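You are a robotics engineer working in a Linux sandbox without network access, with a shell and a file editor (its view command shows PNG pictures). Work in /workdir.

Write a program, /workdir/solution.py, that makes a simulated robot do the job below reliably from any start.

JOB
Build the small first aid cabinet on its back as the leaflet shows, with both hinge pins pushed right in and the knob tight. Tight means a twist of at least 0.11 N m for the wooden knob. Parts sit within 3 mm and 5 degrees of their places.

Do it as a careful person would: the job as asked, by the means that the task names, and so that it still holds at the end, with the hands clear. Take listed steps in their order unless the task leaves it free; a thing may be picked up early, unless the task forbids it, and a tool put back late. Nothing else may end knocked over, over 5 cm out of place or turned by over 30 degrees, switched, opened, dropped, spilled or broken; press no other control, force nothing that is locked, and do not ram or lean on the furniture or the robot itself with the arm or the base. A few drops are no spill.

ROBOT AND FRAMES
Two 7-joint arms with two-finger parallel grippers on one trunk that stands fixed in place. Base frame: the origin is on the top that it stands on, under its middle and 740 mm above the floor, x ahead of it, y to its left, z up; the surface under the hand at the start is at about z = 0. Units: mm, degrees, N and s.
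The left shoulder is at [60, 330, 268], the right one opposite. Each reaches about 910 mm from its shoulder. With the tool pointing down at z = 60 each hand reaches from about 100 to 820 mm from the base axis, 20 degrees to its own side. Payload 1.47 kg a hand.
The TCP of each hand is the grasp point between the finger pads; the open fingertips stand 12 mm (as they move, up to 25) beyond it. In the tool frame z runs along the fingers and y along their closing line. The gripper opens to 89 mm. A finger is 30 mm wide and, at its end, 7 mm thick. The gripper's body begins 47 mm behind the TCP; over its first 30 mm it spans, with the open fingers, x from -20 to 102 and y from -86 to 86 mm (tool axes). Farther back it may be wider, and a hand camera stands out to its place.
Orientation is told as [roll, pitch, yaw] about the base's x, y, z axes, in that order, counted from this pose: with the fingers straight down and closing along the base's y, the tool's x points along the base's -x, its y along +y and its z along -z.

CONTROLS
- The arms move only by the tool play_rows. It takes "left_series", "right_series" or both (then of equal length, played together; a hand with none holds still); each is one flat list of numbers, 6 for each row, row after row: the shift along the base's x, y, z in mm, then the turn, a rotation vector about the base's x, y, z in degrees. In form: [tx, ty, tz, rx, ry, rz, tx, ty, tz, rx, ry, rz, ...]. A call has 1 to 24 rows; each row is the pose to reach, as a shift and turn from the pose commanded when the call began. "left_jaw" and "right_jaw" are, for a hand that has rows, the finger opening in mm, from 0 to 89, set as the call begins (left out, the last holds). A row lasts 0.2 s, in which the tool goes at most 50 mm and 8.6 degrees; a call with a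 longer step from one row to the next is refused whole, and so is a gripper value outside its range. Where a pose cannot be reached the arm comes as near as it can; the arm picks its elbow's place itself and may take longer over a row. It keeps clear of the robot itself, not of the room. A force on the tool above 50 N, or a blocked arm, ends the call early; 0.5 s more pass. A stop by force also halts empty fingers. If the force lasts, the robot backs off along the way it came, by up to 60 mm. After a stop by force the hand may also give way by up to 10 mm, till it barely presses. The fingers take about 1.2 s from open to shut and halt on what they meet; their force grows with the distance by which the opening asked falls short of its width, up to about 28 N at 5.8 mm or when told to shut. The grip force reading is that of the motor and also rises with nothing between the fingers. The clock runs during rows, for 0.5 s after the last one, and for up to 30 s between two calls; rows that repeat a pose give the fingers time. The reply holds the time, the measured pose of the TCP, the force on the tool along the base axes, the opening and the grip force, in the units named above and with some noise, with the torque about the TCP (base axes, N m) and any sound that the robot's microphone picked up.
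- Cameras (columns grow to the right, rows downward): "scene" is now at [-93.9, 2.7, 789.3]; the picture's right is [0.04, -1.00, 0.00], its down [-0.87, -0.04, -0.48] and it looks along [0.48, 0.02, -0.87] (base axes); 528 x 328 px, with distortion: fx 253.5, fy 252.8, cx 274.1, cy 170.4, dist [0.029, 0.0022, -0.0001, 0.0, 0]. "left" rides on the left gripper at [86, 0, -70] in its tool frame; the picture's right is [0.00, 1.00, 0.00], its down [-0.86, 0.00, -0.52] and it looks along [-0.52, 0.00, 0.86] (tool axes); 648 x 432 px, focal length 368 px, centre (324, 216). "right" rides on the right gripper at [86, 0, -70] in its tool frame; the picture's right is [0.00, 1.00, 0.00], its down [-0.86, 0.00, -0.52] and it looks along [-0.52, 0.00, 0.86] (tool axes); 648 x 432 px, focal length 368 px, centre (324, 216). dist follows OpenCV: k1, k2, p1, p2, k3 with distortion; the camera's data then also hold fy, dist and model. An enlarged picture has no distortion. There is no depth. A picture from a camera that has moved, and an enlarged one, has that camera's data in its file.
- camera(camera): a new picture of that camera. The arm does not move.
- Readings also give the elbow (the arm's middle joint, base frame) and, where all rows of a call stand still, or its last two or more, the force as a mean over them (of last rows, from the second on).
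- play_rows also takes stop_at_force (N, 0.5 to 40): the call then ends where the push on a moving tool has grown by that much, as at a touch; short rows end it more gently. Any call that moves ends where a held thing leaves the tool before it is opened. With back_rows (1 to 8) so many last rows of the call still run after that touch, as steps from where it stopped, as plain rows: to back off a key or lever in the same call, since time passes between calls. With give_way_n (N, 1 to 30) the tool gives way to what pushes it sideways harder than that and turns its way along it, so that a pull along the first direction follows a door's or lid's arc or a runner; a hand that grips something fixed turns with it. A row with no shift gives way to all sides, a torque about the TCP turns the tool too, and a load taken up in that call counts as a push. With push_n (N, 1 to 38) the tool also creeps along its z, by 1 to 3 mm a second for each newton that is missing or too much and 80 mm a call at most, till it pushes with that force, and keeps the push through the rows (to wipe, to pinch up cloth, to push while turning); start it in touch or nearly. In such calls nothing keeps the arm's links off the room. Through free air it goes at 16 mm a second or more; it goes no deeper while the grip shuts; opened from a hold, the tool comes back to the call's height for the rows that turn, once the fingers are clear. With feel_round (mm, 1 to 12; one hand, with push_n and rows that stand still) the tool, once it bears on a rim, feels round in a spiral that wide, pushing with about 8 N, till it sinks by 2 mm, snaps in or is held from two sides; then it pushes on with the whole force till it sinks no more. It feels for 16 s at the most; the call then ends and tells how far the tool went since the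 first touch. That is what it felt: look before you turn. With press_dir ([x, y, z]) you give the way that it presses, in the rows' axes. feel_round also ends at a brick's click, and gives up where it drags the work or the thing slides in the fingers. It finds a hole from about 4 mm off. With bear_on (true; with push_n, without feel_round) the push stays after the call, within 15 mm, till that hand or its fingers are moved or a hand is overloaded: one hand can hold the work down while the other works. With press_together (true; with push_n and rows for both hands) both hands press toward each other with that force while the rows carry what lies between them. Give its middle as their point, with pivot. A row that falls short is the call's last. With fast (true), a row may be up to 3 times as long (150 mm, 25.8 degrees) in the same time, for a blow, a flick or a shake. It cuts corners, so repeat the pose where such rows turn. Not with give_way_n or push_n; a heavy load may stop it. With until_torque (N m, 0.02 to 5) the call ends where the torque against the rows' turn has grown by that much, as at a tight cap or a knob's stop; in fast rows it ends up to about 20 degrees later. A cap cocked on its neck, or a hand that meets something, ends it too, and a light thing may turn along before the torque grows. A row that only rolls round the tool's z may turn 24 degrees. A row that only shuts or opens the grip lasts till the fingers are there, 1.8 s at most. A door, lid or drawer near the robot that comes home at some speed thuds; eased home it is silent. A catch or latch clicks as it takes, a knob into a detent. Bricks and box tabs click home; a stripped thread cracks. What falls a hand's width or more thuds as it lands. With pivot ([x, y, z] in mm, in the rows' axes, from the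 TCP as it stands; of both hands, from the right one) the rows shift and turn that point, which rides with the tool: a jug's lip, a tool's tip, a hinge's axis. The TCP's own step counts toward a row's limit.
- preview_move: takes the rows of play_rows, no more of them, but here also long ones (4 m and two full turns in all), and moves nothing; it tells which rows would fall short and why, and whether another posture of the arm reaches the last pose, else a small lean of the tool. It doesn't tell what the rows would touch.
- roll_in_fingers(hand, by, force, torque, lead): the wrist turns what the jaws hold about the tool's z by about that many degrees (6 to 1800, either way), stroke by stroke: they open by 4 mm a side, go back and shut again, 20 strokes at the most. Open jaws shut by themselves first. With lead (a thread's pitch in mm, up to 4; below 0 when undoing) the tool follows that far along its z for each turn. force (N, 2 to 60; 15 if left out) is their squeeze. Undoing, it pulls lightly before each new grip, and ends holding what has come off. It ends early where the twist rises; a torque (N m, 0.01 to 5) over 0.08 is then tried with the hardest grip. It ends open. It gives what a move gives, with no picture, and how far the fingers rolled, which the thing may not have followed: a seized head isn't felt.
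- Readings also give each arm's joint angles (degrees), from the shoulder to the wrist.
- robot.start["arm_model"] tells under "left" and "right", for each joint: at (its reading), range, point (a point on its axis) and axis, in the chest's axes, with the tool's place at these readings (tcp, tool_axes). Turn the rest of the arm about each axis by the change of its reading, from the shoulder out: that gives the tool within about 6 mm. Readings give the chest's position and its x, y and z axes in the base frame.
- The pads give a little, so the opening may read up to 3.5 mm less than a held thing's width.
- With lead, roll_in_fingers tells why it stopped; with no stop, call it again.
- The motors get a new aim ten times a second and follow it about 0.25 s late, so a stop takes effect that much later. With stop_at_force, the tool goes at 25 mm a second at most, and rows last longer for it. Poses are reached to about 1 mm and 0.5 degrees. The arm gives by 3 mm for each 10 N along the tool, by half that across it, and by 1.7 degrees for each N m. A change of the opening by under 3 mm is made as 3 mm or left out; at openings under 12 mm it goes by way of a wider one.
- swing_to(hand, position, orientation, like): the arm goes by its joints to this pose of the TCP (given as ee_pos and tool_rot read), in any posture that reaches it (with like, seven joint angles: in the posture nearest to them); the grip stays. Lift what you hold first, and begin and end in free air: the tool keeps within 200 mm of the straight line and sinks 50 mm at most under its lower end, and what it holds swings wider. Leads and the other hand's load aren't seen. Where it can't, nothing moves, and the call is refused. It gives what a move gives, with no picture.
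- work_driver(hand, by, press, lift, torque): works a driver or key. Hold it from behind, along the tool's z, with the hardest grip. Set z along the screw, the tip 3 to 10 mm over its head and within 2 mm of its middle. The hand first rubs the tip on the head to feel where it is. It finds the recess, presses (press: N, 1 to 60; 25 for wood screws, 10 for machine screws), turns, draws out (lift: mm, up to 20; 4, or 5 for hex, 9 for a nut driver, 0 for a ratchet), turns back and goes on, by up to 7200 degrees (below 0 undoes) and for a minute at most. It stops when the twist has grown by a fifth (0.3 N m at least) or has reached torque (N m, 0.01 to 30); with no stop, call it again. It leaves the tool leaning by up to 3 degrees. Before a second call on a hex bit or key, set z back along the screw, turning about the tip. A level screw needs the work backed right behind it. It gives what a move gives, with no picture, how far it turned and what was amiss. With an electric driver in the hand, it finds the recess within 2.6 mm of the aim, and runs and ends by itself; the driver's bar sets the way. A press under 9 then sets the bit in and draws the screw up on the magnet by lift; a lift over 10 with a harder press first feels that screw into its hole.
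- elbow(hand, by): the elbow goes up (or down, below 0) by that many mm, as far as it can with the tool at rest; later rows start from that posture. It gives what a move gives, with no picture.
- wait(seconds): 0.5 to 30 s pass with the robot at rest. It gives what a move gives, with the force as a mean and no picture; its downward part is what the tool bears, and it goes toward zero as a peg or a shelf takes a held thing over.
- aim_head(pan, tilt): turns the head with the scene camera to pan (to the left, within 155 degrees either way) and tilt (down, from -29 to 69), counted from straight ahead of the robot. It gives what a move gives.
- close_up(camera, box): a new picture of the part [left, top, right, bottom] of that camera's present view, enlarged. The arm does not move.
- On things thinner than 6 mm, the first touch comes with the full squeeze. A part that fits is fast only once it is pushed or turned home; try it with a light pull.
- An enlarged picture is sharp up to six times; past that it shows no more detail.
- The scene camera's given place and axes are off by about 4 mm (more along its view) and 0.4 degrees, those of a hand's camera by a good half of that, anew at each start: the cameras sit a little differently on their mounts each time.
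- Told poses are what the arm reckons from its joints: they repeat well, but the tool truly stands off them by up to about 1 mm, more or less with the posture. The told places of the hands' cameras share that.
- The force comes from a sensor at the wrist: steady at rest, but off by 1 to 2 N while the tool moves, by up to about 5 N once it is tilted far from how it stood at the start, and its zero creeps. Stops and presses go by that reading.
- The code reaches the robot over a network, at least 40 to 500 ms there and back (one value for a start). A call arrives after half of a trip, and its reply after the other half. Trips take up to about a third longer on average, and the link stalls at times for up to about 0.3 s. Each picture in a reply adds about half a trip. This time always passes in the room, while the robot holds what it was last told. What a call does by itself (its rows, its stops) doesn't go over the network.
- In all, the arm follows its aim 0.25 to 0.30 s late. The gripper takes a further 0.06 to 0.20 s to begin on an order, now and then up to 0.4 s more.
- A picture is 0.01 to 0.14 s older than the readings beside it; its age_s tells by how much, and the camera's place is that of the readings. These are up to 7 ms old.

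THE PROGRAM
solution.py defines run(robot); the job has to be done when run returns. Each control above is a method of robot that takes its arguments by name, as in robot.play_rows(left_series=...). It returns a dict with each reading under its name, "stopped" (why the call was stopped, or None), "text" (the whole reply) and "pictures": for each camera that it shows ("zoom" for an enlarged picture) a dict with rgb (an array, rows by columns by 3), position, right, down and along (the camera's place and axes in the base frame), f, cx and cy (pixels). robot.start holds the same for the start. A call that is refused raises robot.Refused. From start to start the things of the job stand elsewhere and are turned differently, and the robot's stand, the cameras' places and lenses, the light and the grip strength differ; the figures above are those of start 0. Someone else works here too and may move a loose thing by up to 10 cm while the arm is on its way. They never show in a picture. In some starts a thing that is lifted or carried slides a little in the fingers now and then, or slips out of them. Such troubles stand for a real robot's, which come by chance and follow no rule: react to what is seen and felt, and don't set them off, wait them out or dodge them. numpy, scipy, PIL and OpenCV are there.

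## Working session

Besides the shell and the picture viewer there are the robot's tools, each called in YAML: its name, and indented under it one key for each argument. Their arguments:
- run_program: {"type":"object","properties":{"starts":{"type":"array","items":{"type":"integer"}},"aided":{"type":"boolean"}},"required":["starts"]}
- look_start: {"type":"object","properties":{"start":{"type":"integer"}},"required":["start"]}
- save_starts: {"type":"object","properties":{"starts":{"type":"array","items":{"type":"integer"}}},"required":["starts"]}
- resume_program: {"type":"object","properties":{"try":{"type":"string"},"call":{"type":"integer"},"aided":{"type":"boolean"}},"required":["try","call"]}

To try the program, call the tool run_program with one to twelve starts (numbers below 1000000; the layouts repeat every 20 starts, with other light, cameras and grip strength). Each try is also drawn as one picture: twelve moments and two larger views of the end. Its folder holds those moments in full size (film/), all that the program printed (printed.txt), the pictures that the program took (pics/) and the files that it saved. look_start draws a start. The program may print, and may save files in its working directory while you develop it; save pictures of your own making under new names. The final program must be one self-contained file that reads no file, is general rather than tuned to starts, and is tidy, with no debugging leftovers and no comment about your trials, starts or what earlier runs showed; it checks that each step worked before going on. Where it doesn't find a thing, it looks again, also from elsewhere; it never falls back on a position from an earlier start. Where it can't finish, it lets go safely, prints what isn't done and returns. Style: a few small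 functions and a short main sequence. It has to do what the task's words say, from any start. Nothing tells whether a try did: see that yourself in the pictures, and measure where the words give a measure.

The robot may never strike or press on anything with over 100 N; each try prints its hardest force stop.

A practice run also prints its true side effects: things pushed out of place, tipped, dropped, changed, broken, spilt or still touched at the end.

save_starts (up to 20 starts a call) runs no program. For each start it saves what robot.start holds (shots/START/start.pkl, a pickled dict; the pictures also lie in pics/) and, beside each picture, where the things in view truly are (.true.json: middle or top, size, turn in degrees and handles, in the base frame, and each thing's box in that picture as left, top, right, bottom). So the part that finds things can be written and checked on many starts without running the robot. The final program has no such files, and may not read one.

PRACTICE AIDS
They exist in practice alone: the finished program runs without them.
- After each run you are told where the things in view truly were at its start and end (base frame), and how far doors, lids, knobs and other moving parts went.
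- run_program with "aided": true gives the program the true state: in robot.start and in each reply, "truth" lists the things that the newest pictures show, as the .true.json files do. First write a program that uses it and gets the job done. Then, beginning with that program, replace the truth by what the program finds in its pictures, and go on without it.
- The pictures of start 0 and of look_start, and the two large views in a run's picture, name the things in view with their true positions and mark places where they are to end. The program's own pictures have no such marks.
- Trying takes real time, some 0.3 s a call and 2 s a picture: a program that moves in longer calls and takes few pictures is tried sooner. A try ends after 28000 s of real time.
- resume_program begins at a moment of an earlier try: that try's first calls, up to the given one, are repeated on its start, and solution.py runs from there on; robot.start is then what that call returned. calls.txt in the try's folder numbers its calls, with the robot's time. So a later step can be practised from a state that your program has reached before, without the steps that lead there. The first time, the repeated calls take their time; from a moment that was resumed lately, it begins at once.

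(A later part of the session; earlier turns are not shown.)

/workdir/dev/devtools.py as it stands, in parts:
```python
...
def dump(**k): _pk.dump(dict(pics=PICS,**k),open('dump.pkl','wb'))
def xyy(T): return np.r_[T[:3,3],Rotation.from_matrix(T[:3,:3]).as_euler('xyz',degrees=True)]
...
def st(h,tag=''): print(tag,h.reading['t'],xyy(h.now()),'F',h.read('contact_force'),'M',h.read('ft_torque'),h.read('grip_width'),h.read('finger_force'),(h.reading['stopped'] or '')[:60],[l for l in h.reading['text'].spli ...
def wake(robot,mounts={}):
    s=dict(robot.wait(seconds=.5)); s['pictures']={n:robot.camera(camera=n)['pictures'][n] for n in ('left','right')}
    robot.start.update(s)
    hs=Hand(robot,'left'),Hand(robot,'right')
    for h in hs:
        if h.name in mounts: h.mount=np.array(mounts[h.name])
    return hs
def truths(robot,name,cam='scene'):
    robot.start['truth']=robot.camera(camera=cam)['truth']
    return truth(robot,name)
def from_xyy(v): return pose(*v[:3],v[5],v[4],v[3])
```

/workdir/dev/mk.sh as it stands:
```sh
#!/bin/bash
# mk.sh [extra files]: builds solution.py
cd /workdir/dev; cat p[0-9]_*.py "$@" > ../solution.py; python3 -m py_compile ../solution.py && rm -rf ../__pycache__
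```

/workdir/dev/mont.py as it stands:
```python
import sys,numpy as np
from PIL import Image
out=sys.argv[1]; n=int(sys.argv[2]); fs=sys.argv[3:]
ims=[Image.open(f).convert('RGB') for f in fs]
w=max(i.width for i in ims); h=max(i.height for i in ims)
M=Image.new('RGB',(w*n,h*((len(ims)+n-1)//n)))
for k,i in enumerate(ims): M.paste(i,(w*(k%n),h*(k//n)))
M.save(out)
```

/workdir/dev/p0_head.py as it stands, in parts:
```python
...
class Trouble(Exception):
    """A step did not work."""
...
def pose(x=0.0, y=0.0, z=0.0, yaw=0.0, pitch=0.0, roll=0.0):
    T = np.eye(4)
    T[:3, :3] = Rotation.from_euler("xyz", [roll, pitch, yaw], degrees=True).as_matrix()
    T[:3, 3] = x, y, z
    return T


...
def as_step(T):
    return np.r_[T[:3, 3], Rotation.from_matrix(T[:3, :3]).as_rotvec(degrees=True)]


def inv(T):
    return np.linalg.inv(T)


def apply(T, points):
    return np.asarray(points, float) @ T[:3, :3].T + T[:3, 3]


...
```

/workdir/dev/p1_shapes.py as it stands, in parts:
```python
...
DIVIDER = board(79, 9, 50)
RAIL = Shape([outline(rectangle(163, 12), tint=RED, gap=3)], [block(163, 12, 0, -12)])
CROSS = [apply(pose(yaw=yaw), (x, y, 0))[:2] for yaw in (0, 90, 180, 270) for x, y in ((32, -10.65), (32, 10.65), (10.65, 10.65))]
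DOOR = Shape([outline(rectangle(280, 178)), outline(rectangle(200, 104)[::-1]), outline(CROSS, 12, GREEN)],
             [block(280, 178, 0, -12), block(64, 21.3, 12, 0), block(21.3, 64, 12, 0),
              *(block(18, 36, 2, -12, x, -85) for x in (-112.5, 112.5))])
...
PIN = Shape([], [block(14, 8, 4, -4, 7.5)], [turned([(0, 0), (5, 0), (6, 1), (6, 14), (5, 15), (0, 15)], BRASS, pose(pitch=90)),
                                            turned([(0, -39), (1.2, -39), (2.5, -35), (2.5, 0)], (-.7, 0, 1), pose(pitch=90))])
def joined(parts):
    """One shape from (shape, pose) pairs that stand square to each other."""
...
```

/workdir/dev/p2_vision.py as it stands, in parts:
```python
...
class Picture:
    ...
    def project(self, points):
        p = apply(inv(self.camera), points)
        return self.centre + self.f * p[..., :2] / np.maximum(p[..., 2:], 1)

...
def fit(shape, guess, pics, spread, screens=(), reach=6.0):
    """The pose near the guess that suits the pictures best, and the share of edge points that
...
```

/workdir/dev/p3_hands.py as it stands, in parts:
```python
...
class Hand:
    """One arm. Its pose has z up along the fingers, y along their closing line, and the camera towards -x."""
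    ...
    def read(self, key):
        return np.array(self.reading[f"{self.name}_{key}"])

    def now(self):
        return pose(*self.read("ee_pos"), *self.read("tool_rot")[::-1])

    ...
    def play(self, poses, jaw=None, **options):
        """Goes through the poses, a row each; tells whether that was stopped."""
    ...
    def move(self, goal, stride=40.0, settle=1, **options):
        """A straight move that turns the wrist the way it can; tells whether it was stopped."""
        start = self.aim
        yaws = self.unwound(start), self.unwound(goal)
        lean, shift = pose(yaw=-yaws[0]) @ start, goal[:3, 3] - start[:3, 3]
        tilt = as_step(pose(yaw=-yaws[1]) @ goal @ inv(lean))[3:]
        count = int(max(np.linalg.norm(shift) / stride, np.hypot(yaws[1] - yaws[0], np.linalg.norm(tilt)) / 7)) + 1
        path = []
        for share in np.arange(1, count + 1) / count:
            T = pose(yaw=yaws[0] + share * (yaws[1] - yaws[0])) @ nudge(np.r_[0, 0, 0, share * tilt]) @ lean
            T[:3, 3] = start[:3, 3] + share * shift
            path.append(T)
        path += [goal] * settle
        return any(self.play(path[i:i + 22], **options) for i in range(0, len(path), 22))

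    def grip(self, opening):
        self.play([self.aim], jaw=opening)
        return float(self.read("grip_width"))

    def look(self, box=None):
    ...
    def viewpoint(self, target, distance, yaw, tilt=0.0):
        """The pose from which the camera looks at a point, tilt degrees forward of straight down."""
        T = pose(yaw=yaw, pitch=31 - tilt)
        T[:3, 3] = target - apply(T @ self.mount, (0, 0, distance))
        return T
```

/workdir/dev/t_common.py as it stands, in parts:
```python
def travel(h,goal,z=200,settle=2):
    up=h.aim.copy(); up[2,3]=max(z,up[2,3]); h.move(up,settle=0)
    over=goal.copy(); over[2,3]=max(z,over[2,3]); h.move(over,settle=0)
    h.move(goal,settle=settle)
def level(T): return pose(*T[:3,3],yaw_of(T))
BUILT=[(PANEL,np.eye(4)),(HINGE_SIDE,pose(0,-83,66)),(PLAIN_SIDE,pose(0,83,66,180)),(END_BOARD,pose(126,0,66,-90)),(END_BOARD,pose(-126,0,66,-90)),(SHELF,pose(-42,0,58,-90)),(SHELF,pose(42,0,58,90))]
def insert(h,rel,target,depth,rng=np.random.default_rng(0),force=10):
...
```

View /workdir/pics/a.png

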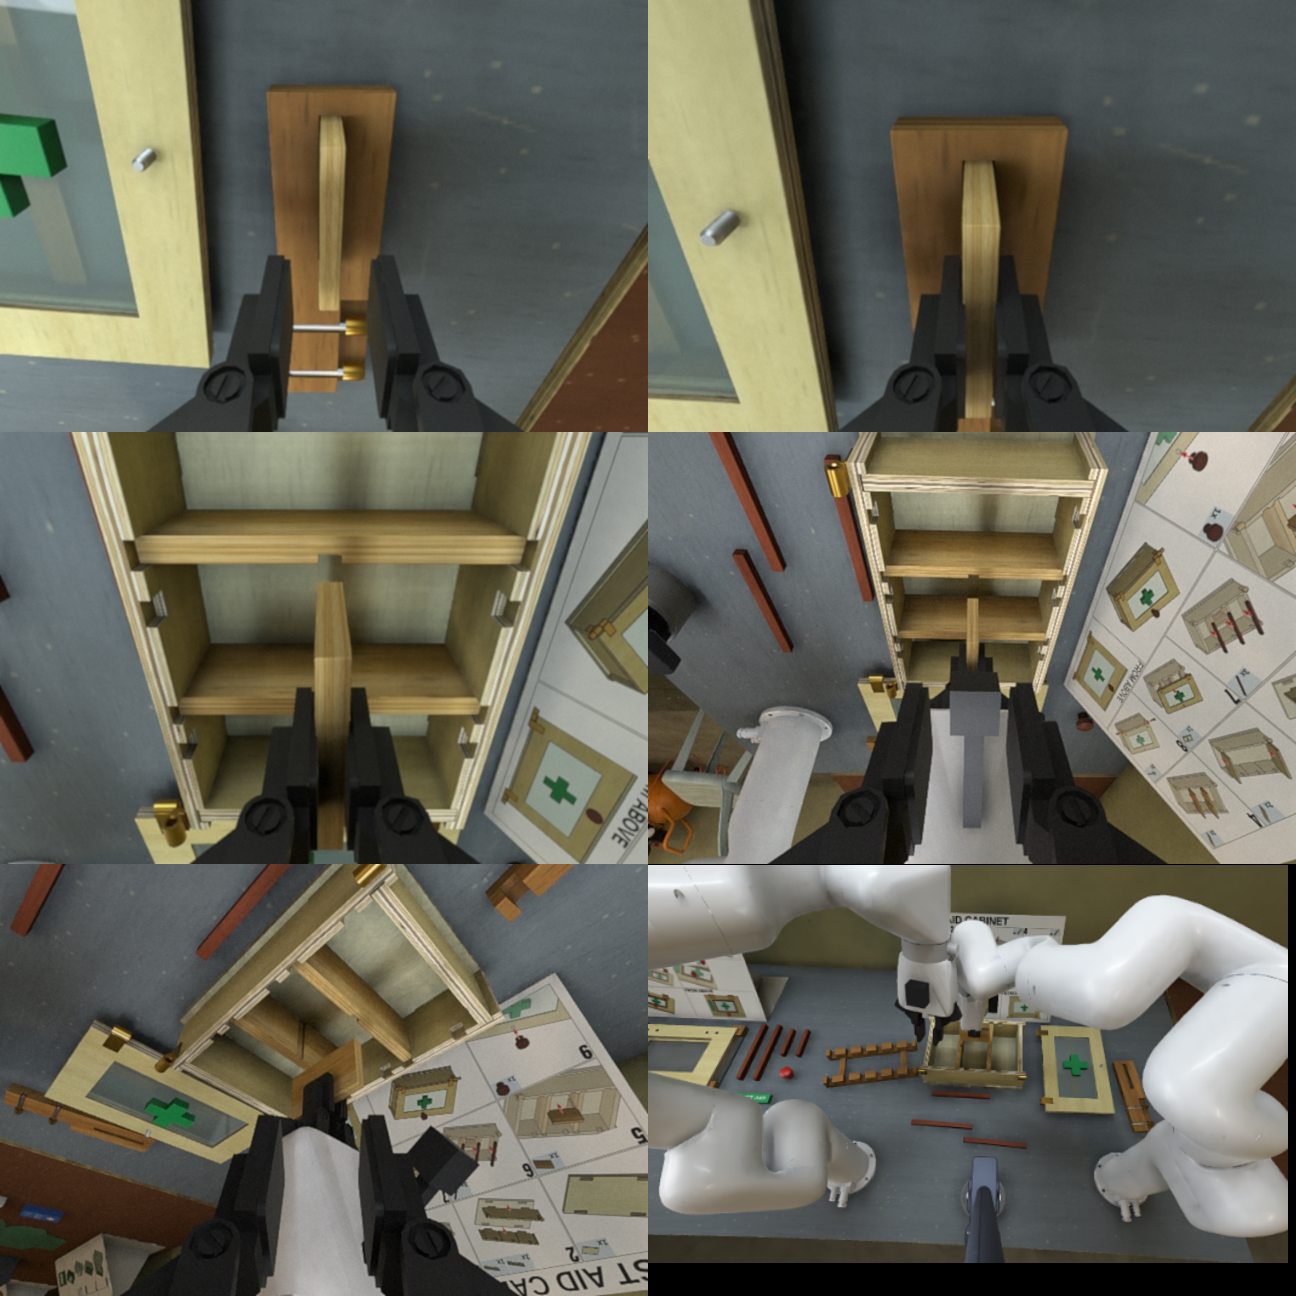

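```bash
cd /workdir/dev; python3 - <<'E'
s=open('p3_hands.py').read()
s=s.replace('''        return any(self.play(path[i:i + 22], **options) for i in range(0, len(path), 22))
''','''        for i in range(0, len(path), 22):
            if self.play(path[i:i + 22], **options):
                return True
            miss = as_step(inv(path[i:i + 22][-1]) @ self.aim)
            if np.abs(miss).max() > 4:
                raise Trouble(f"the {self.name} hand cannot reach its goal")
        return False
''')
open('p3_hands.py','w').write(s)
E
cat > t3.py <<'E'
MOUNTS=dict(left=from_xyy([-86.23,0.93,72.31,148.9,-0.06,89.9]).tolist(),right=from_xyy([-86.4,-2.74,71.39,148.99,-0.09,90.08]).tolist())
def run(robot):
    L,R=wake(robot,MOUNTS)
    panel=pose(387.95,39.85,12,-91.35)
    built=list(BUILT)
    rel=pose(-.46,0,-2); place=pose(0,0,50)
    pic=R.look()
    panel,s=fit(joined(built),panel,[pic],[3,3,.2,.05,.05,1],[(R.now()@rel,DIVIDER.blocks)],reach=3); print('cab',pic.n,xyy(panel),s)
    insert(R,rel,panel@place,58)
    R.grip(26); R.move(pose(z=80)@R.aim,settle=2); built.append((DIVIDER,place)); R.look()
    rails=truths(robot,'guard rail')
    for T,x in zip(rails,(68,-16,-100)):
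        T=T@pose(yaw=-90); g=pose(12,0,14.5)@pose(-24)
        travel(R,T@g@pose(0,0,80)); R.grip(26)
        T,s=fit(RAIL,T,[R.look()],[3,3,.3,.2,.1,1.5],reach=4); print('RAIL',xyy(T),s)
        R.move(level(T)@g,stop_at_force=8); R.grip(0); st(R,'shut')
        r=xyy(inv(R.now())@T); print(r); rel=pose(r[0],0,r[2],round(r[5]/180)*180,r[4])
        R.look(); place=pose(x,0,66,-90)
        travel(R,panel@place@pose(z=12+30)@inv(rel)); pic=R.look()
        panel,s=fit(joined(built),panel,[pic],[3,3,.2,.05,.05,1],[(R.now()@rel,RAIL.blocks)],reach=3); print('cab',pic.n,xyy(panel),s)
        insert(R,rel,panel@place,12)
        R.grip(20); R.move(pose(z=80)@R.aim,settle=2); built.append((RAIL,place)); R.look()
    travel(R,R.viewpoint(panel[:3,3],350,-90)); pic=R.look()
    panel,s=fit(joined(built),panel,[pic],[3,3,.2,.05,.05,1],reach=3); print('cab',pic.n,xyy(panel),s)
    T=truths(robot,'glazed cabinet door')[0]@pose(0,7,-12)
    travel(R,R.viewpoint(T[:3,3],280,-180)); R.grip(80); pic=R.look()
    T,s=fit(DOOR,T,[pic],[3,3,.3,.2,.1,1.5],reach=4); print('DOOR',xyy(T),s)
    g=pose(0,0,19)
    travel(R,T@g@pose(z=40)); R.look()
    R.move(level(T)@g,stop_at_force=8); st(R,'down'); R.grip(0); st(R,'shut'); R.look()
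    r=xyy(inv(R.now())@T); print(r); rel=pose(r[0],0,r[2],round(r[5]/180)*180,r[4])
    R.move(pose(z=30)@R.aim,stride=8,settle=3); st(R,'lifted'); R.look()
    place=pose(0,0,78)
    travel(R,panel@place@pose(z=30)@inv(rel),z=170); pic=R.look(); st(R,'hover')
    D,s=fit(DOOR,R.now()@rel,[pic],[3,1,3,1,2,1],reach=3); print('held',xyy(inv(R.now())@D),s)
    insert(R,rel,panel@place,12,force=12)
    R.grip(80); R.move(pose(z=80)@R.aim,settle=2)
    travel(R,R.viewpoint(apply(panel,(0,-20,78)),280,-180)); pic=R.look()
    D,s=fit(DOOR,panel@place,[pic],[3,3,.3,.2,.1,1.5],reach=4); print('DOOR',xyy(inv(panel)@D),s)
    dump(panel=panel)
E
./mk.sh devtools.py t_common.py t3.py; sed -n 298,303p ../runs/012_start0/calls.txt
```

```text
298 426.5 s play_rows
299 427.8 s play_rows
300 431.6 s play_rows
301 433.9 s play_rows
302 434.0 s camera
303 434.9 s play_rows
```

resume_program:
  try: "012_start0"
  call: 301
  aided: true

```text
start 0: the program crashed; ended at 565 s after 95 calls; force stops 0; side effects: cab door is still touched; picture: runs/013_start0/film.png
truly, at the start (base frame, mm): cabinet back panel middle [387.0, 39.0, 6.0], turned -91.0 degrees; hinge side middle [363.0, 278.0, 47.0], turned -169.0 degrees; plain side middle [372.0, 228.0, 41.0], turned -169.0 degrees; end board middle [331.0, 444.0, 46.0], turned -79.0 degrees; grooved shelf middle [348.0, 358.0, 42.0], turned -79.0 degrees; end board middle [339.0, 401.0, 46.0], turned -79.0 degrees; grooved shelf middle [356.0, 314.0, 42.0], turned -79.0 degrees; divider middle [341.0, -396.0, 30.0], turned 6.0 degrees; guard rail middle [178.0, 117.0, 6.0], turned -2.0 degrees; guard rail middle [135.0, -24.0, 6.0], turned -3.0 degrees; guard rail middle [265.0, 73.0, 6.0], turned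 -1.0 degrees; glazed cabinet door middle [360.0, -238.0, 30.0], turned 180.0 degrees; hinge pin middle [202.0, -409.0, 13.0], turned -84.0 degrees; hinge pin middle [247.0, -405.0, 13.0], turned -84.0 degrees; wooden knob middle [587.0, -291.0, 15.0], turned -122.0 degrees; board stand middle [352.0, 336.0, 15.0], turned -79.0 degrees
truly, at the end (base frame, mm): cabinet back panel middle [388.0, 40.0, 6.0], turned -91.0 degrees; hinge side middle [294.0, 43.0, 45.0], turned -91.0 degrees; plain side middle [471.0, 39.0, 40.0], turned 89.0 degrees; grooved shelf middle [387.0, -2.0, 41.0], turned 89.0 degrees; end board middle [385.0, -85.0, 45.0], turned -91.0 degrees; grooved shelf middle [389.0, 83.0, 41.0], turned -91.0 degrees; divider middle [388.0, 41.0, 37.0], turned 89.0 degrees; guard rail middle [392.0, 141.0, 45.0], turned -91.0 degrees; guard rail middle [84.0, -42.0, 6.0], turned -1.0 degrees; guard rail middle [265.0, 73.0, 6.0], turned -1.0 degrees; glazed cabinet door middle [383.0, 40.0, 90.0], turned -91.0 degrees; hinge pin middle [202.0, -409.0, 13.0], turned -84.0 degrees; hinge pin middle [247.0, -405.0, 13.0], turned -84.0 degrees; wooden knob middle [587.0, -291.0, 15.0], turned -122.0 degrees; leaflet middle [629.0, 20.0, 133.0], turned -90.0 degrees; board stand middle [352.0, 336.0, 15.0], turned -79.0 degrees
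   0.   -91.18] 0.7458033573141487
   peck [-0.27  0.22] [-0.38  0.42 -3.58  0.1   0.01 -0.22] in   [-0.4  0.  -0.3] [-0.01 -0.04  0.01]
seat 493.7 [400.1  55.8 116.4   0.1   0.  178.6] F [-0.3  0.  -0.3] M [-0.01 -0.03  0.  ] 0.0 22.7  []
[-0.67 -0.08 -3.78  0.1   0.01 -0.22]
RAIL [177.71 117.34  11.97  -0.    -0.02 -92.21] 0.9913793103448276
shut 509.2 [178.3 129.4  26.9   0.1   0.1 -92.3] F [-0.5  0.  -0.3] M [ 0.   -0.07  0.01] 11.9 28.1  []
[ 12.1   -0.13 -14.9   -0.1   -0.12   0.09]
cab 12 [387.95  40.39  11.92  -0.03  -0.06 -91.24] 0.6694386694386695
   peck [-0.37 -0.5 ] [-0.26 -0.15 -0.22  0.04 -0.09 -0.26] STOP [-0.4 -0.5 -0.3] [-0.01 -0.05  0.05]
   peck [-0.28 -0.39] [-0.79  0.33 -1.35 -0.06 -0.39 -0.16] STOP [-0.4 -0.3 -0.6] [-0.02 -0.05  0.04]
   peck [-0.69  0.22] [-0.49  0.33 -3.55 -0.06 -0.39 -0.16] in   [-0.5  0.  -0.7] [-0.04 -0.06  0.02]
seat 525.6 [403.8 140.2  92.2   0.   -0.1 178.6] F [-1.6 -2.2  5.3] M [-0.06 -0.13  0.07] 11.9 27.6  []
[-1.54 -0.1  -0.49 -0.06 -0.19 -0.16]
cab 14 [388.05  40.48  12.06  -0.04  -0.08 -91.32] 0.7549947423764458
DOOR [ 359.86 -245.01   30.27    0.02    0.01 -179.94] 0.9759036144578314
down 549.5 [ 359.1 -245.1   48.5    0.1   -0.2  179.8] F [-0.5  0.  -0.2] M [-0.02 -0.07  0.01] 79.5 0.0  []
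shut 551.0 [ 359.3 -245.1   49.1    0.1   -0.2  179.8] F [-0.7  0.1 -0.5] M [-0.03 -0.08  0.07] 66.0 27.3  []
[ -0.63  -0.12 -18.83  -0.08   0.21   0.26]
lifted 553.1 [ 359.6 -245.5   79.1    0.2   -0.2  179.8] F [-0.6  0.1 -3.4] M [-0.03 -0.07  0.01] 66.0 26.7  []
hover 560.0 [388.3  38.9 139.5  -0.1  -0.5 -91.3] F [-0.4  0.1 -3.4] M [-0.04 -0.05  0.02] 66.0 27.1  []
held [ -4.51  -0.76 -19.04   0.15   0.61   0.03] 0.7372881355932204
   peck [0.63 0.65] [ 1.    0.23 -3.29 -0.26 -0.41  0.02] in   [-0.3  0.  -2.3] [-0.13  0.07  0.01]
Traceback (most recent call last):
  File "solution.py", line 455, in run
    insert(R,rel,panel@place,12,force=12)
    ~~~~~~^^^^^^^^^^^^^^^^^^^^^^^^^^^^^^^
  File "solution.py", line 419, in insert
    stop=h.move(pose(z=-4)@goal,stride=5,stop_at_force=force); st(h,'seat'); print(as_step(inv(target)@h.now()@rel))
  File "solution.py", line 347, in move
    raise Trouble(f"the {self.name} hand cannot reach its goal")
<run_path>.Trouble: the right hand cannot reach its goal
```

```bash
cd /workdir; cat runs/013_start0/printed.txt | head -50; cd runs/013_start0/pics; ls *.png | tr '\n' ' '; python3 /workdir/dev/mont.py /workdir/pics/a.png 3 $(ls *right.png | tail -20 | head -15)
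```

```text
cab 0 [387.67  40.02  12.42  -0.02  -0.01 -91.17] 0.9501187648456056
   peck [0.37 0.51] [ 0.07  0.4  -4.01 -0.08  0.11  0.07] in   [-0.4  0.  -0.6] [ 0.   -0.06  0.  ]
seat 441.4 [388.1  39.6  68.2  -0.1   0.1 -91.1] F [-0.6 -0.4  0.8] M [0.   0.   0.01] 8.9 27.2 stopped in row 12 (right hand): the force on the tool change []
[-0.04  0.42  3.79 -0.08  0.11  0.07]
RAIL [134.87 -23.81  11.97  -0.    -0.02 -93.29] 0.9741379310344828
shut 455.8 [135.5 -12.   26.3   0.    0.  -93.3] F [-0.4  0.1 -0.3] M [-0.02 -0.06  0.01] 0.0 22.3  []
[ 11.82   0.05 -14.33  -0.    -0.02   0.01]
cab 4 [387.73  40.31  12.37   0.01   0.05 -91.18] 0.8787878787878788
   peck [-0.54  0.19] [-0.32 -0.31 -4.42  0.05  0.27 -0.12] in   [-0.3  0.  -0.3] [-0.01 -0.04  0.01]
seat 467.0 [398.2 -27.7  88.6   0.    0.3 178.7] F [-0.2  0.1 -0.2] M [-0.03 -0.02  0.01] 0.0 22.4  []
[-0.12 -0.29 -4.12  0.05  0.27 -0.12]
RAIL [264.88  73.36  12.01  -0.    -0.02 -90.83] 1.0
shut 482.3 [265.2  84.5  54.1   0.2   0.  -91.1] F [-0.5  0.1 -0.4] M [-0.02 -0.07  0.01] 0.0 23.2  []
[ 11.14  -0.26 -42.09  -0.2   -0.01   0.27]
cab 8 [387.94  39.94  12.09  -0.02   0.   -91.18] 0.7458033573141487
   peck [-0.27  0.22] [-0.38  0.42 -3.58  0.1   0.01 -0.22] in   [-0.4  0.  -0.3] [-0.01 -0.04  0.01]
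seat 493.7 [400.1  55.8 116.4   0.1   0.  178.6] F [-0.3  0.  -0.3] M [-0.01 -0.03  0.  ] 0.0 22.7  []
[-0.67 -0.08 -3.78  0.1   0.01 -0.22]
RAIL [177.71 117.34  11.97  -0.    -0.02 -92.21] 0.9913793103448276
shut 509.2 [178.3 129.4  26.9   0.1   0.1 -92.3] F [-0.5  0.  -0.3] M [ 0.   -0.07  0.01] 11.9 28.1  []
[ 12.1   -0.13 -14.9   -0.1   -0.12   0.09]
cab 12 [387.95  40.39  11.92  -0.03  -0.06 -91.24] 0.6694386694386695
   peck [-0.37 -0.5 ] [-0.26 -0.15 -0.22  0.04 -0.09 -0.26] STOP [-0.4 -0.5 -0.3] [-0.01 -0.05  0.05]
   peck [-0.28 -0.39] [-0.79  0.33 -1.35 -0.06 -0.39 -0.16] STOP [-0.4 -0.3 -0.6] [-0.02 -0.05  0.04]
   peck [-0.69  0.22] [-0.49  0.33 -3.55 -0.06 -0.39 -0.16] in   [-0.5  0.  -0.7] [-0.04 -0.06  0.02]
seat 525.6 [403.8 140.2  92.2   0.   -0.1 178.6] F [-1.6 -2.2  5.3] M [-0.06 -0.13  0.07] 11.9 27.6  []
[-1.54 -0.1  -0.49 -0.06 -0.19 -0.16]
cab 14 [388.05  40.48  12.06  -0.04  -0.08 -91.32] 0.7549947423764458
DOOR [ 359.86 -245.01   30.27    0.02    0.01 -179.94] 0.9759036144578314
down 549.5 [ 359.1 -245.1   48.5    0.1   -0.2  179.8] F [-0.5  0.  -0.2] M [-0.02 -0.07  0.01] 79.5 0.0  []
shut 551.0 [ 359.3 -245.1   49.1    0.1   -0.2  179.8] F [-0.7  0.1 -0.5] M [-0.03 -0.08  0.07] 66.0 27.3  []
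[ -0.63  -0.12 -18.83  -0.08   0.21   0.26]
lifted 553.1 [ 359.6 -245.5   79.1    0.2   -0.2  179.8] F [-0.6  0.1 -3.4] M [-0.03 -0.07  0.01] 66.0 26.7  []
hover 560.0 [388.3  38.9 139.5  -0.1  -0.5 -91.3] F [-0.4  0.1 -3.4] M [-0.04 -0.05  0.02] 66.0 27.1  []
held [ -4.51  -0.76 -19.04   0.15   0.61   0.03] 0.7372881355932204
   peck [0.63 0.65] [ 1.    0.23 -3.29 -0.26 -0.41  0.02] in   [-0.3  0.  -2.3] [-0.13  0.07  0.01]
Traceback (most recent call last):
  File "solution.py", line 455, in run
    insert(R,rel,panel@place,12,force=12)
    ~~~~~~^^^^^^^^^^^^^^^^^^^^^^^^^^^^^^^
  File "solution.py", line 419, in insert
    stop=h.move(pose(z=-4)@goal,stride=5,stop_at_force=force); st(h,'seat'); print(as_step(inv(target)@h.now()@rel))
  File "solution.py", line 347, in move
    raise Trouble(f"the {self.name} hand cannot reach its goal")
<run_path>.Trouble: the right hand cannot reach its goal
348_left.png 349_right.png 350_right.png 356_right.png 357_scene.png 362_right.png 365_right.png 369_right.png 376_right.png 381_right.png 384_right.png 388_right.png 395_right.png 400_right.png 403_right.png 407_right.png 418_right.png 422_right.png 423_scene.png 428_right.png 432_right.png 435_right.png 437_right.png 441_right.png 
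```

View /workdir/pics/a.png

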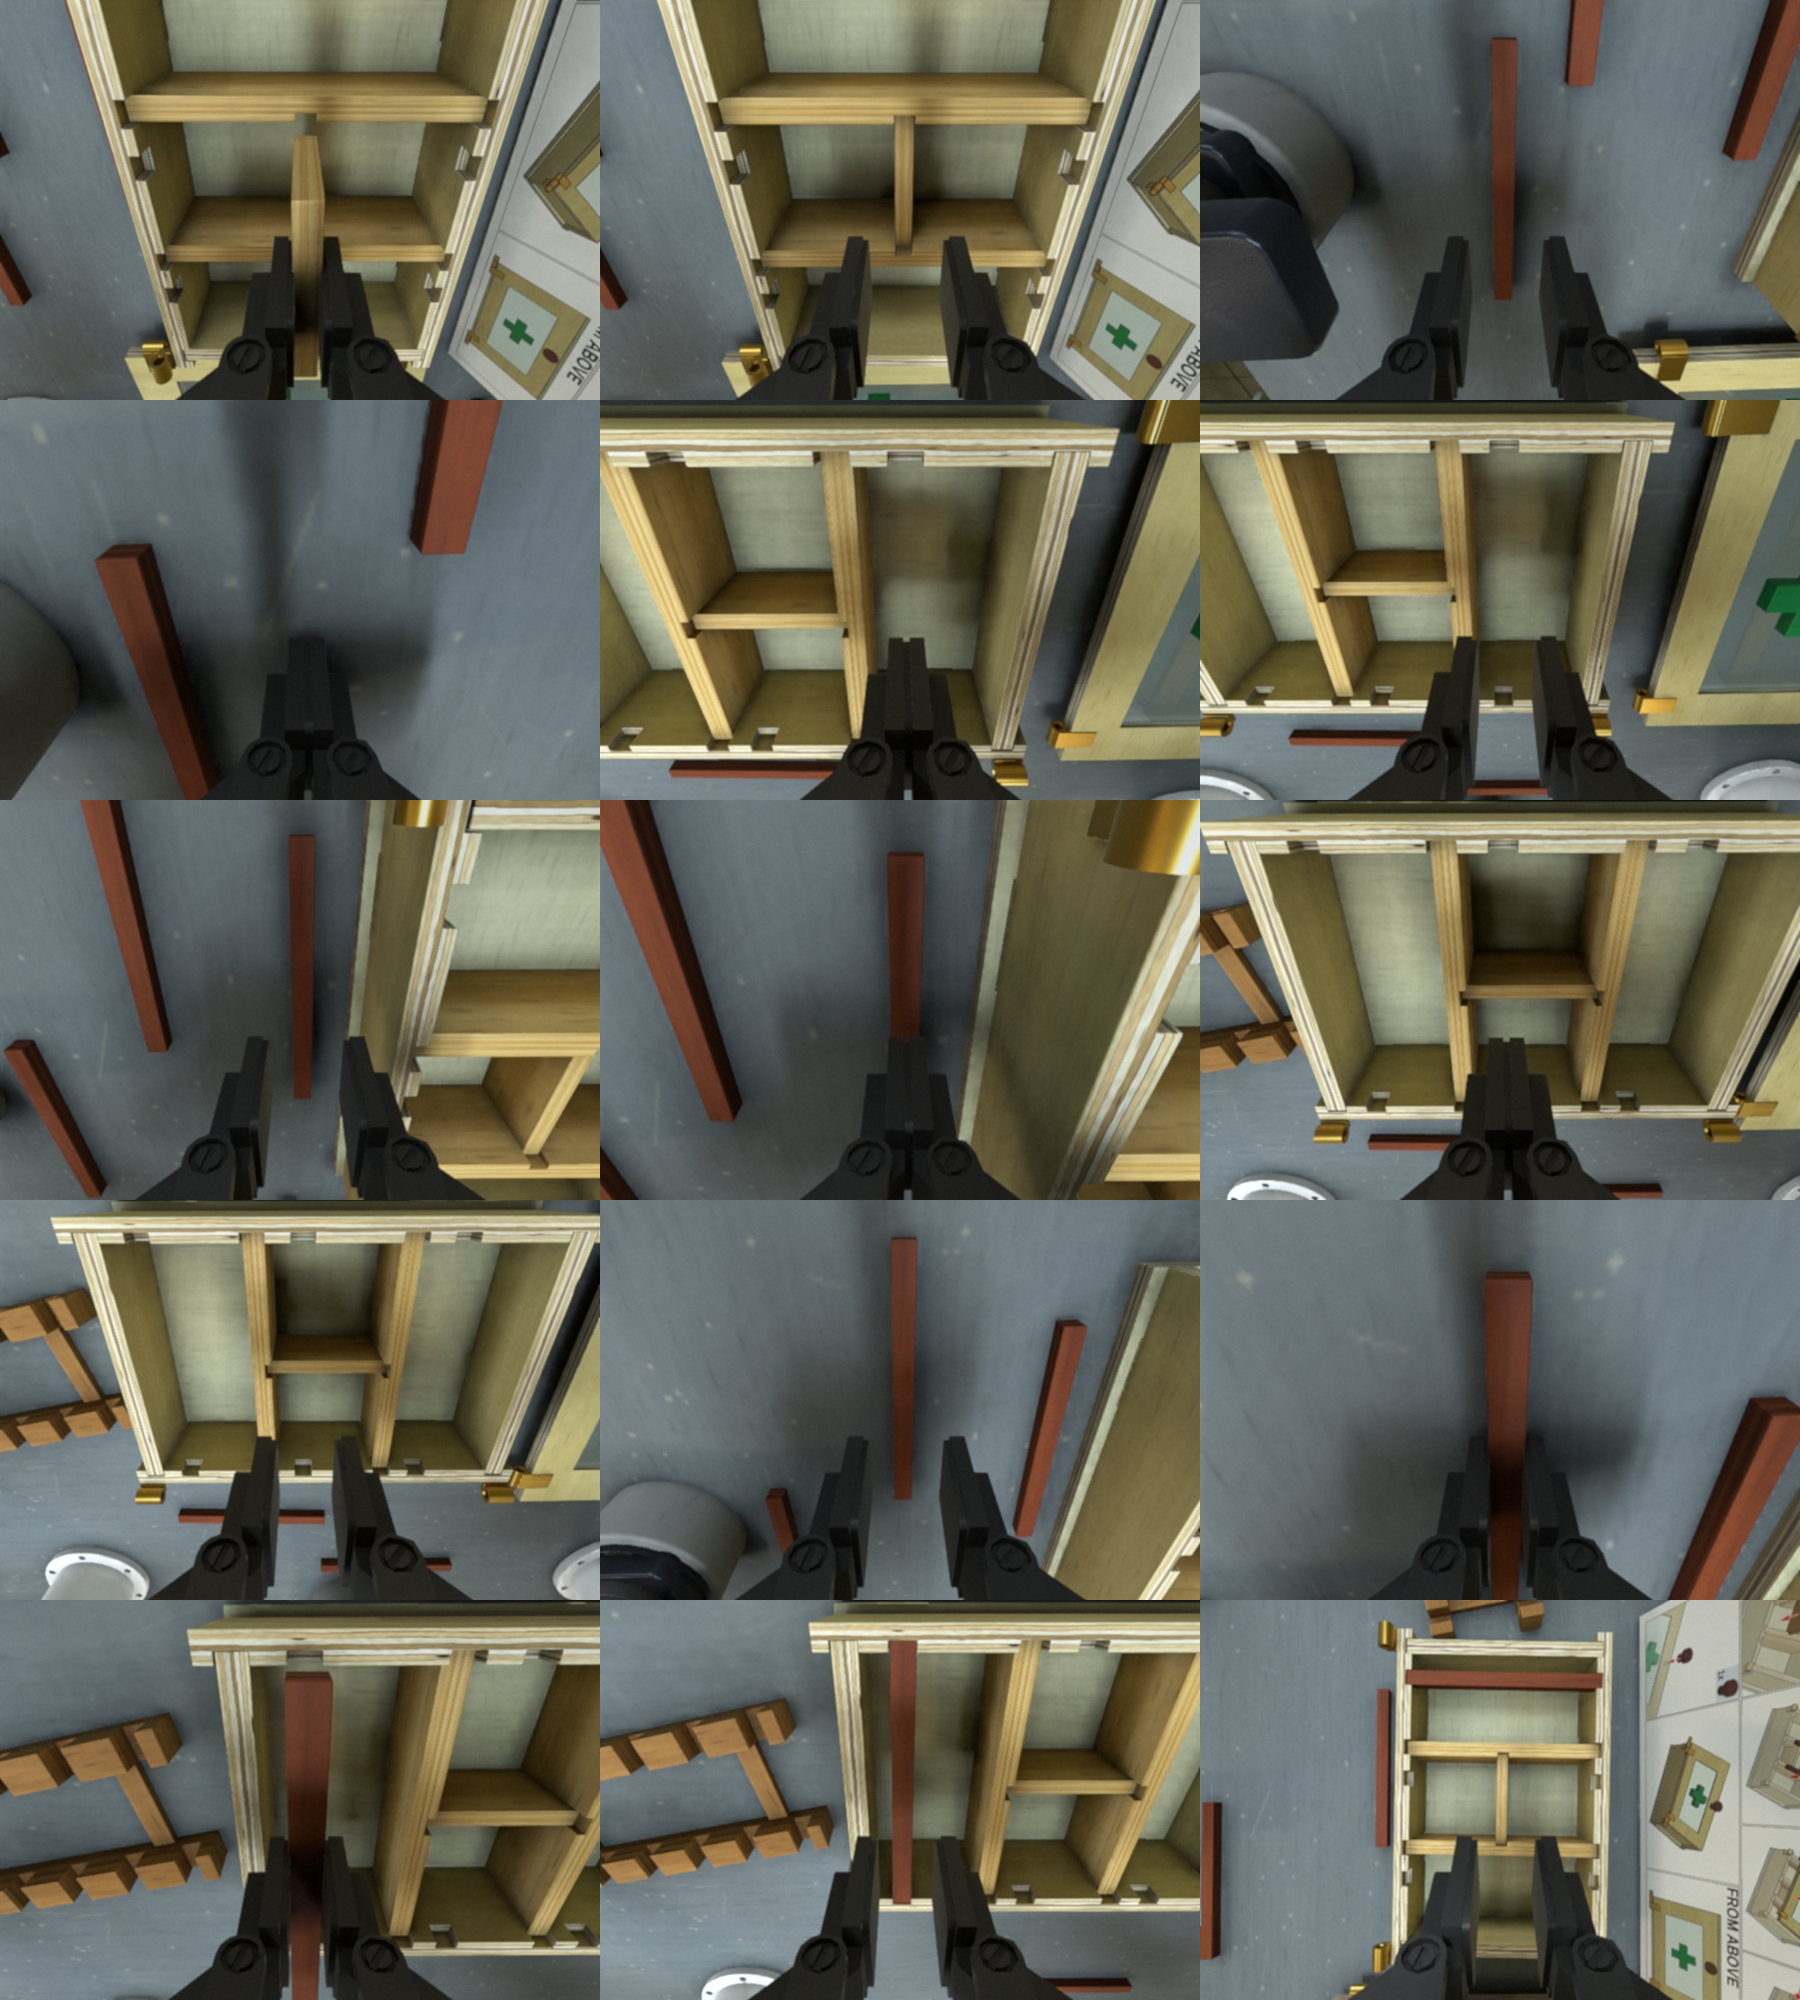

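```bash
cd /workdir/runs/013_start0/pics; python3 /workdir/dev/mont.py /workdir/pics/a.png 3 432_right.png 435_right.png 437_right.png 441_right.png $(ls ../film/* | tail -2); ls ../film; tail -8 ../calls.txt
```

```text
00_386s.png
01_408s.png
02_432s.png
03_432s.png
04_445s.png
05_468s.png
06_494s.png
07_521s.png
08_535s.png
09_535s.png
10_564s.png
11_565s.png
389 553.2 s camera
390 554.7 s play_rows
391 558.7 s play_rows
392 560.0 s play_rows
393 560.1 s camera
394 561.2 s play_rows
395 563.0 s play_rows
396 564.5 s play_rows
```

View /workdir/pics/a.png

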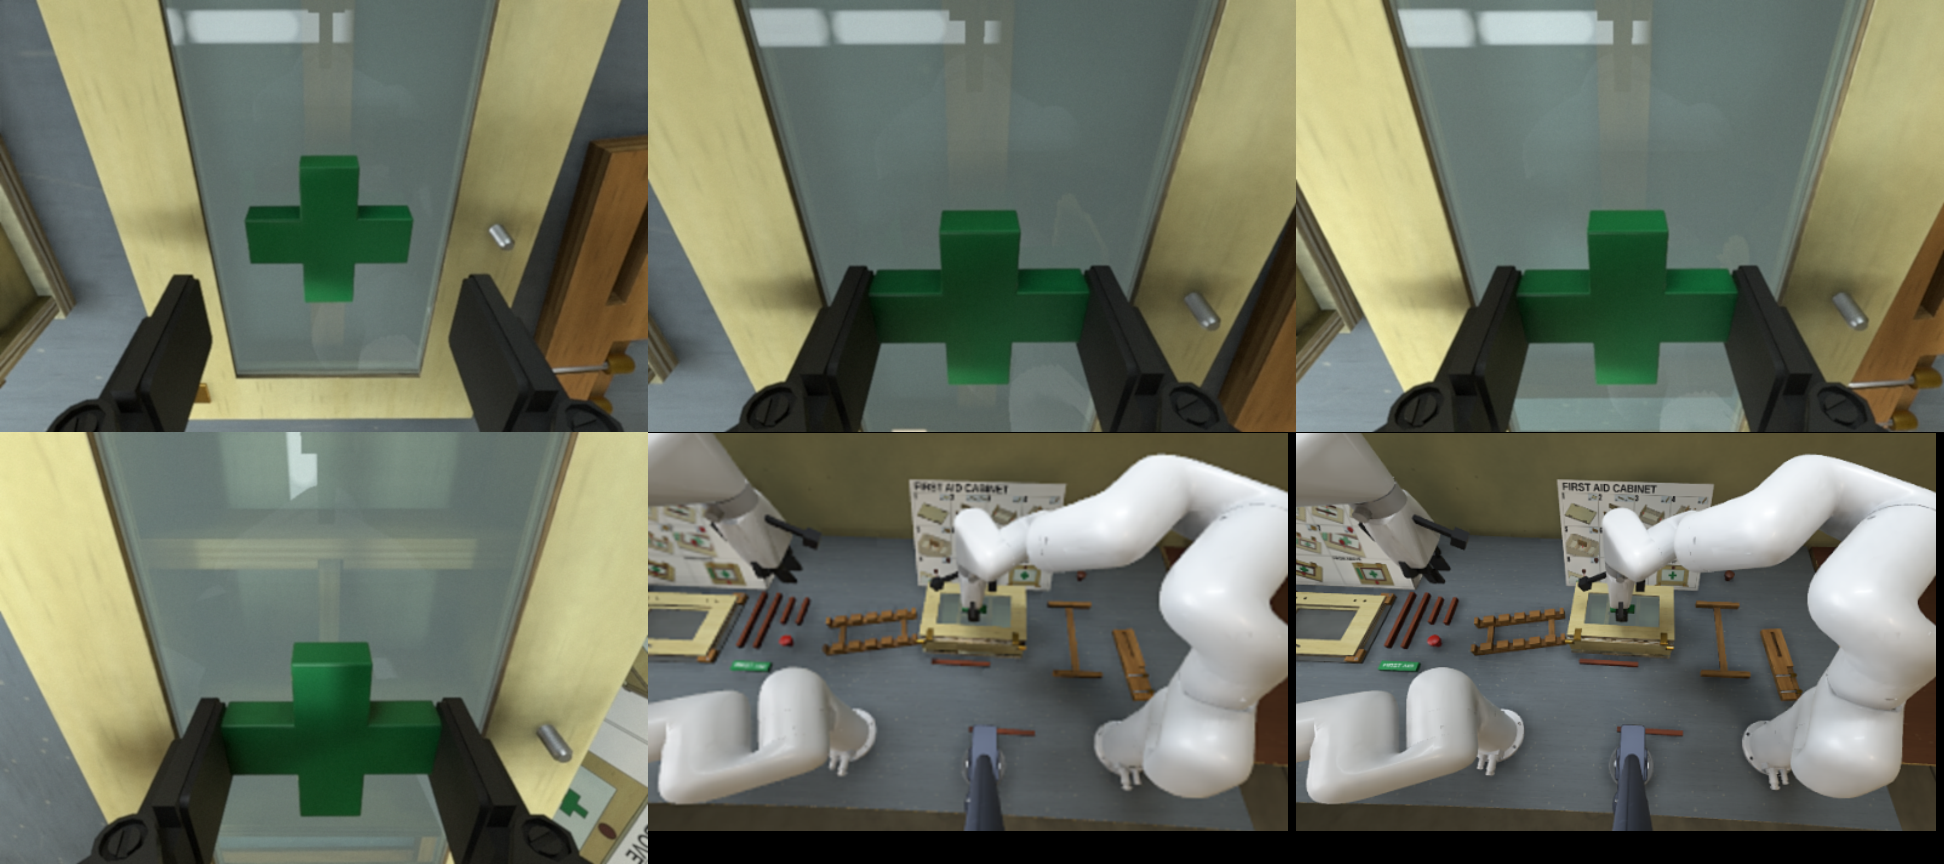

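```bash
cd /workdir/dev; sed -i 's/((32, -10.65), (32, 10.65), (10.65, 10.65))/((33, -11), (33, 11), (11, 11))/; s/block(64, 21.3, 12, 0), block(21.3, 64, 12, 0)/block(66, 22, 12, 0), block(22, 66, 12, 0)/' p1_shapes.py
cat >> devtools.py <<'E'
_LOG=open('log.txt','w')
_play=Hand.play
def _pl(self,poses,jaw=None,**o):
    r=_play(self,poses,jaw,**o)
    _LOG.write(f"--- {self.name} rows={len(poses)} jaw={jaw} {o} goal={xyy(poses[-1])} got={xyy(self.now())}\n"+'\n'.join(l for l in self.reading['text'].split('\n') if not l.startswith(('left_','right_','chest','head ')) or l.startswith(self.name+'_') and ('force' in l or 'joint' in l or 'torque' in l or 'width' in l))+'\n'); _LOG.flush()
    return r
Hand.play=_pl
def tr(robot,*names,cam='scene'):
    t=robot.camera(camera=cam)['truth']
    for t in t['things'] if isinstance(t,dict) else t:
        if any(n in t['name'] for n in names): print('     true',t['name'],t['centre'],t['yaw'],t['tilt'])
E
cat > t4.py <<'E'
MOUNTS=dict(left=from_xyy([-86.23,0.93,72.31,148.9,-0.06,89.9]).tolist(),right=from_xyy([-86.4,-2.74,71.39,148.99,-0.09,90.08]).tolist())
def zoom(h,p,k):
    pic=h.look(); u,v=pic.project(p); w,hh=324/k,216/k
    u=np.clip(u,w,648-w); v=np.clip(v,hh,432-hh)
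    return h.look([int(u-w),int(v-hh),int(u+w),int(v+hh)])
def run(robot):
    L,R=wake(robot,MOUNTS)
    panel=pose(388.05,40.2,12,-91.32)
    rel=pose(-.63,0,-18.83,0,.21)
    L.grip(89)
    travel(L,L.viewpoint(apply(panel,(-122,-97,72)),260,270,40),z=300)
    ajar=panel@pose(0,-97,72)@pose(roll=14)@pose(0,97,6)
    for x in (1.2,-1.2,0,0.3,-.3):
        R.move(ajar@pose(x,0,15)@inv(rel),settle=2); e0=as_step(inv(ajar)@R.now()@rel); m0=R.read('ft_torque')
        stop=R.move(ajar@pose(x,0,8)@inv(rel),stride=1,stop_at_force=2.5)
        e=as_step(inv(ajar)@R.now()@rel@pose(0,-97,-6)); print('peck',x,e0[:3],e[:3]+[0,97,6],e[3:],stop,R.read('contact_force'),R.read('ft_torque')-m0)
        zoom(L,apply(panel,(-122,-97,72)),4)
        if not stop and abs(x)<1: break
    R.move(ajar@pose(x,0,1)@inv(rel),stride=2,stop_at_force=3); st(R,'in')
    R.play([panel@pose(x,-97,73)@pose(roll=a)@pose(0,97,6)@inv(rel) for a in (12,10,8,6,4,2,0,0)]); st(R,'flat')
    R.move(panel@pose(x,0,75)@inv(rel),stride=1,stop_at_force=4); st(R,'down'); zoom(L,apply(panel,(-122,-97,72)),4)
    R.grip(80); R.move(pose(z=80)@R.aim,settle=2)
    travel(L,pose(330,420,300,180),z=300)
    travel(R,R.viewpoint(apply(panel,(0,-20,78)),280,-180)); pic=R.look()
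    D,s=fit(DOOR,panel@pose(0,0,78),[pic],[3,3,.3,.2,.1,1.5],reach=4); print('DOOR',xyy(inv(panel)@D),s)
    tr(robot,'door','side','rail','panel')
    R.move(pose(330,-420,300,-90))
    pins=truths(robot,'hinge pin',cam='right'); print(pins)
    T=pose(247,-405,13,-84)@pose(12)
    g=pose(16,0,20)
    travel(R,T@g@pose(0,0,40)); R.grip(24); pic=zoom(R,apply(T,(-12,0,0)),2)
    T,s=fit(PIN,T,[pic],[2,2,.1,.01,.01,2],reach=2); print('PIN',xyy(T),s)
    R.move(T@g,stop_at_force=5); st(R,'down'); R.grip(0); st(R,'shut')
    r=xyy(inv(R.now())@T); print(r); rel=pose(r[0],0,r[2],0,r[4])
    zoom(R,apply(T,(-12,0,0)),2)
    target=panel@pose(140,-97,72)
    travel(R,target@pose(48)@inv(rel),z=170); zoom(R,apply(target,(0,0,0)),2)
    dump(panel=panel,rel=rel)
    for f in (3,5,8):
        stop=R.move(target@pose(-2)@inv(rel),stride=2,stop_at_force=f); st(R,'push'); print(as_step(inv(target)@R.now()@rel)); R.look()
        tr(robot,'door','side','rail','panel','pin',cam='right')
    dump(panel=panel,rel=rel)
E
./mk.sh devtools.py t_common.py t4.py
```

```text
(no output)
```

resume_program:
  try: "013_start0"
  call: 392
  aided: true

```text
start 0: the program ran to its end; ended at 633 s after 61 calls; force stops 0; side effects: cab pin1 is still touched; picture: runs/014_start0/film.png
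truly, at the start (base frame, mm): cabinet back panel middle [387.0, 39.0, 6.0], turned -91.0 degrees; hinge side middle [363.0, 278.0, 47.0], turned -169.0 degrees; plain side middle [372.0, 228.0, 41.0], turned -169.0 degrees; end board middle [331.0, 444.0, 46.0], turned -79.0 degrees; grooved shelf middle [348.0, 358.0, 42.0], turned -79.0 degrees; end board middle [339.0, 401.0, 46.0], turned -79.0 degrees; grooved shelf middle [356.0, 314.0, 42.0], turned -79.0 degrees; divider middle [341.0, -396.0, 30.0], turned 6.0 degrees; guard rail middle [178.0, 117.0, 6.0], turned -2.0 degrees; guard rail middle [135.0, -24.0, 6.0], turned -3.0 degrees; guard rail middle [265.0, 73.0, 6.0], turned -1.0 degrees; glazed cabinet door middle [360.0, -238.0, 30.0], turned 180.0 degrees; hinge pin middle [202.0, -409.0, 13.0], turned -84.0 degrees; hinge pin middle [247.0, -405.0, 13.0], turned -84.0 degrees; wooden knob middle [587.0, -291.0, 15.0], turned -122.0 degrees; board stand middle [352.0, 336.0, 15.0], turned -79.0 degrees
truly, at the end (base frame, mm): cabinet back panel middle [388.0, 41.0, 6.0], turned -91.0 degrees; hinge side middle [298.0, 43.0, 46.0], turned -92.0 degrees; plain side middle [471.0, 39.0, 40.0], turned 89.0 degrees; end board middle [391.0, 167.0, 45.0], turned -91.0 degrees; grooved shelf middle [387.0, -1.0, 41.0], turned 89.0 degrees; end board middle [385.0, -85.0, 45.0], turned -92.0 degrees; grooved shelf middle [389.0, 83.0, 41.0], turned -91.0 degrees; divider middle [388.0, 41.0, 37.0], turned 89.0 degrees; guard rail middle [390.0, 141.0, 72.0], turned -92.0 degrees; guard rail middle [84.0, -42.0, 6.0], turned -1.0 degrees; guard rail middle [265.0, 73.0, 6.0], turned -1.0 degrees; glazed cabinet door middle [381.0, 41.0, 90.0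], turned -92.0 degrees; hinge pin middle [202.0, -409.0, 13.0], turned -84.0 degrees; hinge pin middle [288.0, -85.0, 84.0], turned -91.0 degrees; door rest middle [360.0, -245.0, 9.0], turned 0.0 degrees; board stand middle [352.0, 336.0, 15.0], turned -79.0 degrees
 ],
       [  -0.  ,    0.  ,    1.  ,   19.  ],
       [   0.  ,    0.  ,    0.  ,    1.  ]])]
PIN [ 247.22 -417.7    12.89   -0.      0.    -84.35] 0.6616541353383458
down 616.4 [ 248.5 -432.4   33.1    0.2    0.1  -84.5] F [-1.3 -0.2  1. ] M [-0.02 -0.1   0.01] 24.1 0.1  []
shut 617.9 [ 248.5 -432.4   33.     0.2    0.1  -84.5] F [-0.6  0.  -0.3] M [-0.02 -0.07  0.01] 11.9 27.6  []
[-14.72   0.06 -20.14  -0.2   -0.1    0.15]
push 626.5 [ 287.1 -146.6  103.5    0.1    0.2  -91.5] F [-0.6  0.  -0.5] M [-0.02 -0.09  0.01] 11.9 27.5 stopped in row 9 (right hand): the force on the tool changed []
[34.28  0.46 -0.58  0.1   0.1  -0.18]
     true cabinet back panel [388.0, 40.0, 6.0] -91.0 0
     true hinge side [298.0, 43.0, 46.0] -91.0 0
     true plain side [471.0, 39.0, 40.0] 89.0 0
     true guard rail [390.0, 141.0, 72.0] -91.0 0
     true guard rail [84.0, -42.0, 6.0] -1.0 0
     true guard rail [265.0, 73.0, 6.0] -1.0 0
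     true glazed cabinet door [382.0, 41.0, 90.0] -91.0 0
     true hinge pin [202.0, -409.0, 13.0] -84.0 1
     true hinge pin [287.0, -119.0, 84.0] -91.0 1
     true door rest [360.0, -245.0, 9.0] 0.0 0
push 631.5 [ 287.5 -111.8  103.9    0.1    0.2  -91.5] F [-0.5  0.2 -0.4] M [-0.02 -0.08  0.01] 11.9 27.9 stopped in row 20 (right hand): the force on the tool change []
[-0.52  0.06 -0.18  0.1   0.1  -0.18]
     true cabinet back panel [388.0, 41.0, 6.0] -91.0 0
     true hinge side [298.0, 43.0, 46.0] -92.0 0
     true plain side [471.0, 39.0, 40.0] 89.0 0
     true guard rail [390.0, 141.0, 72.0] -92.0 0
     true guard rail [84.0, -42.0, 6.0] -1.0 0
     true guard rail [265.0, 73.0, 6.0] -1.0 0
     true glazed cabinet door [381.0, 41.0, 90.0] -92.0 0
     true hinge pin [202.0, -409.0, 13.0] -84.0 1
     true hinge pin [288.0, -85.0, 84.0] -91.0 1
     true door rest [360.0, -245.0, 9.0] 0.0 0
push 632.8 [ 287.5 -111.9  103.9    0.1    0.2  -91.5] F [-0.7  0.1 -0.4] M [-0.04 -0.11  0.01] 11.9 27.9  []
[-0.42  0.06 -0.18  0.1   0.1  -0.18]
     true cabinet back panel [388.0, 41.0, 6.0] -91.0 0
     true hinge side [298.0, 43.0, 46.0] -92.0 0
     true plain side [471.0, 39.0, 40.0] 89.0 0
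     true guard rail [390.0, 141.0, 72.0] -92.0 0
     true guard rail [84.0, -42.0, 6.0] -1.0 0
     true guard rail [265.0, 73.0, 6.0] -1.0 0
     true glazed cabinet door [381.0, 41.0, 90.0] -92.0 0
     true hinge pin [202.0, -409.0, 13.0] -84.0 1
     true hinge pin [288.0, -85.0, 84.0] -91.0 1
     true door rest [360.0, -245.0, 9.0] 0.0 0
```

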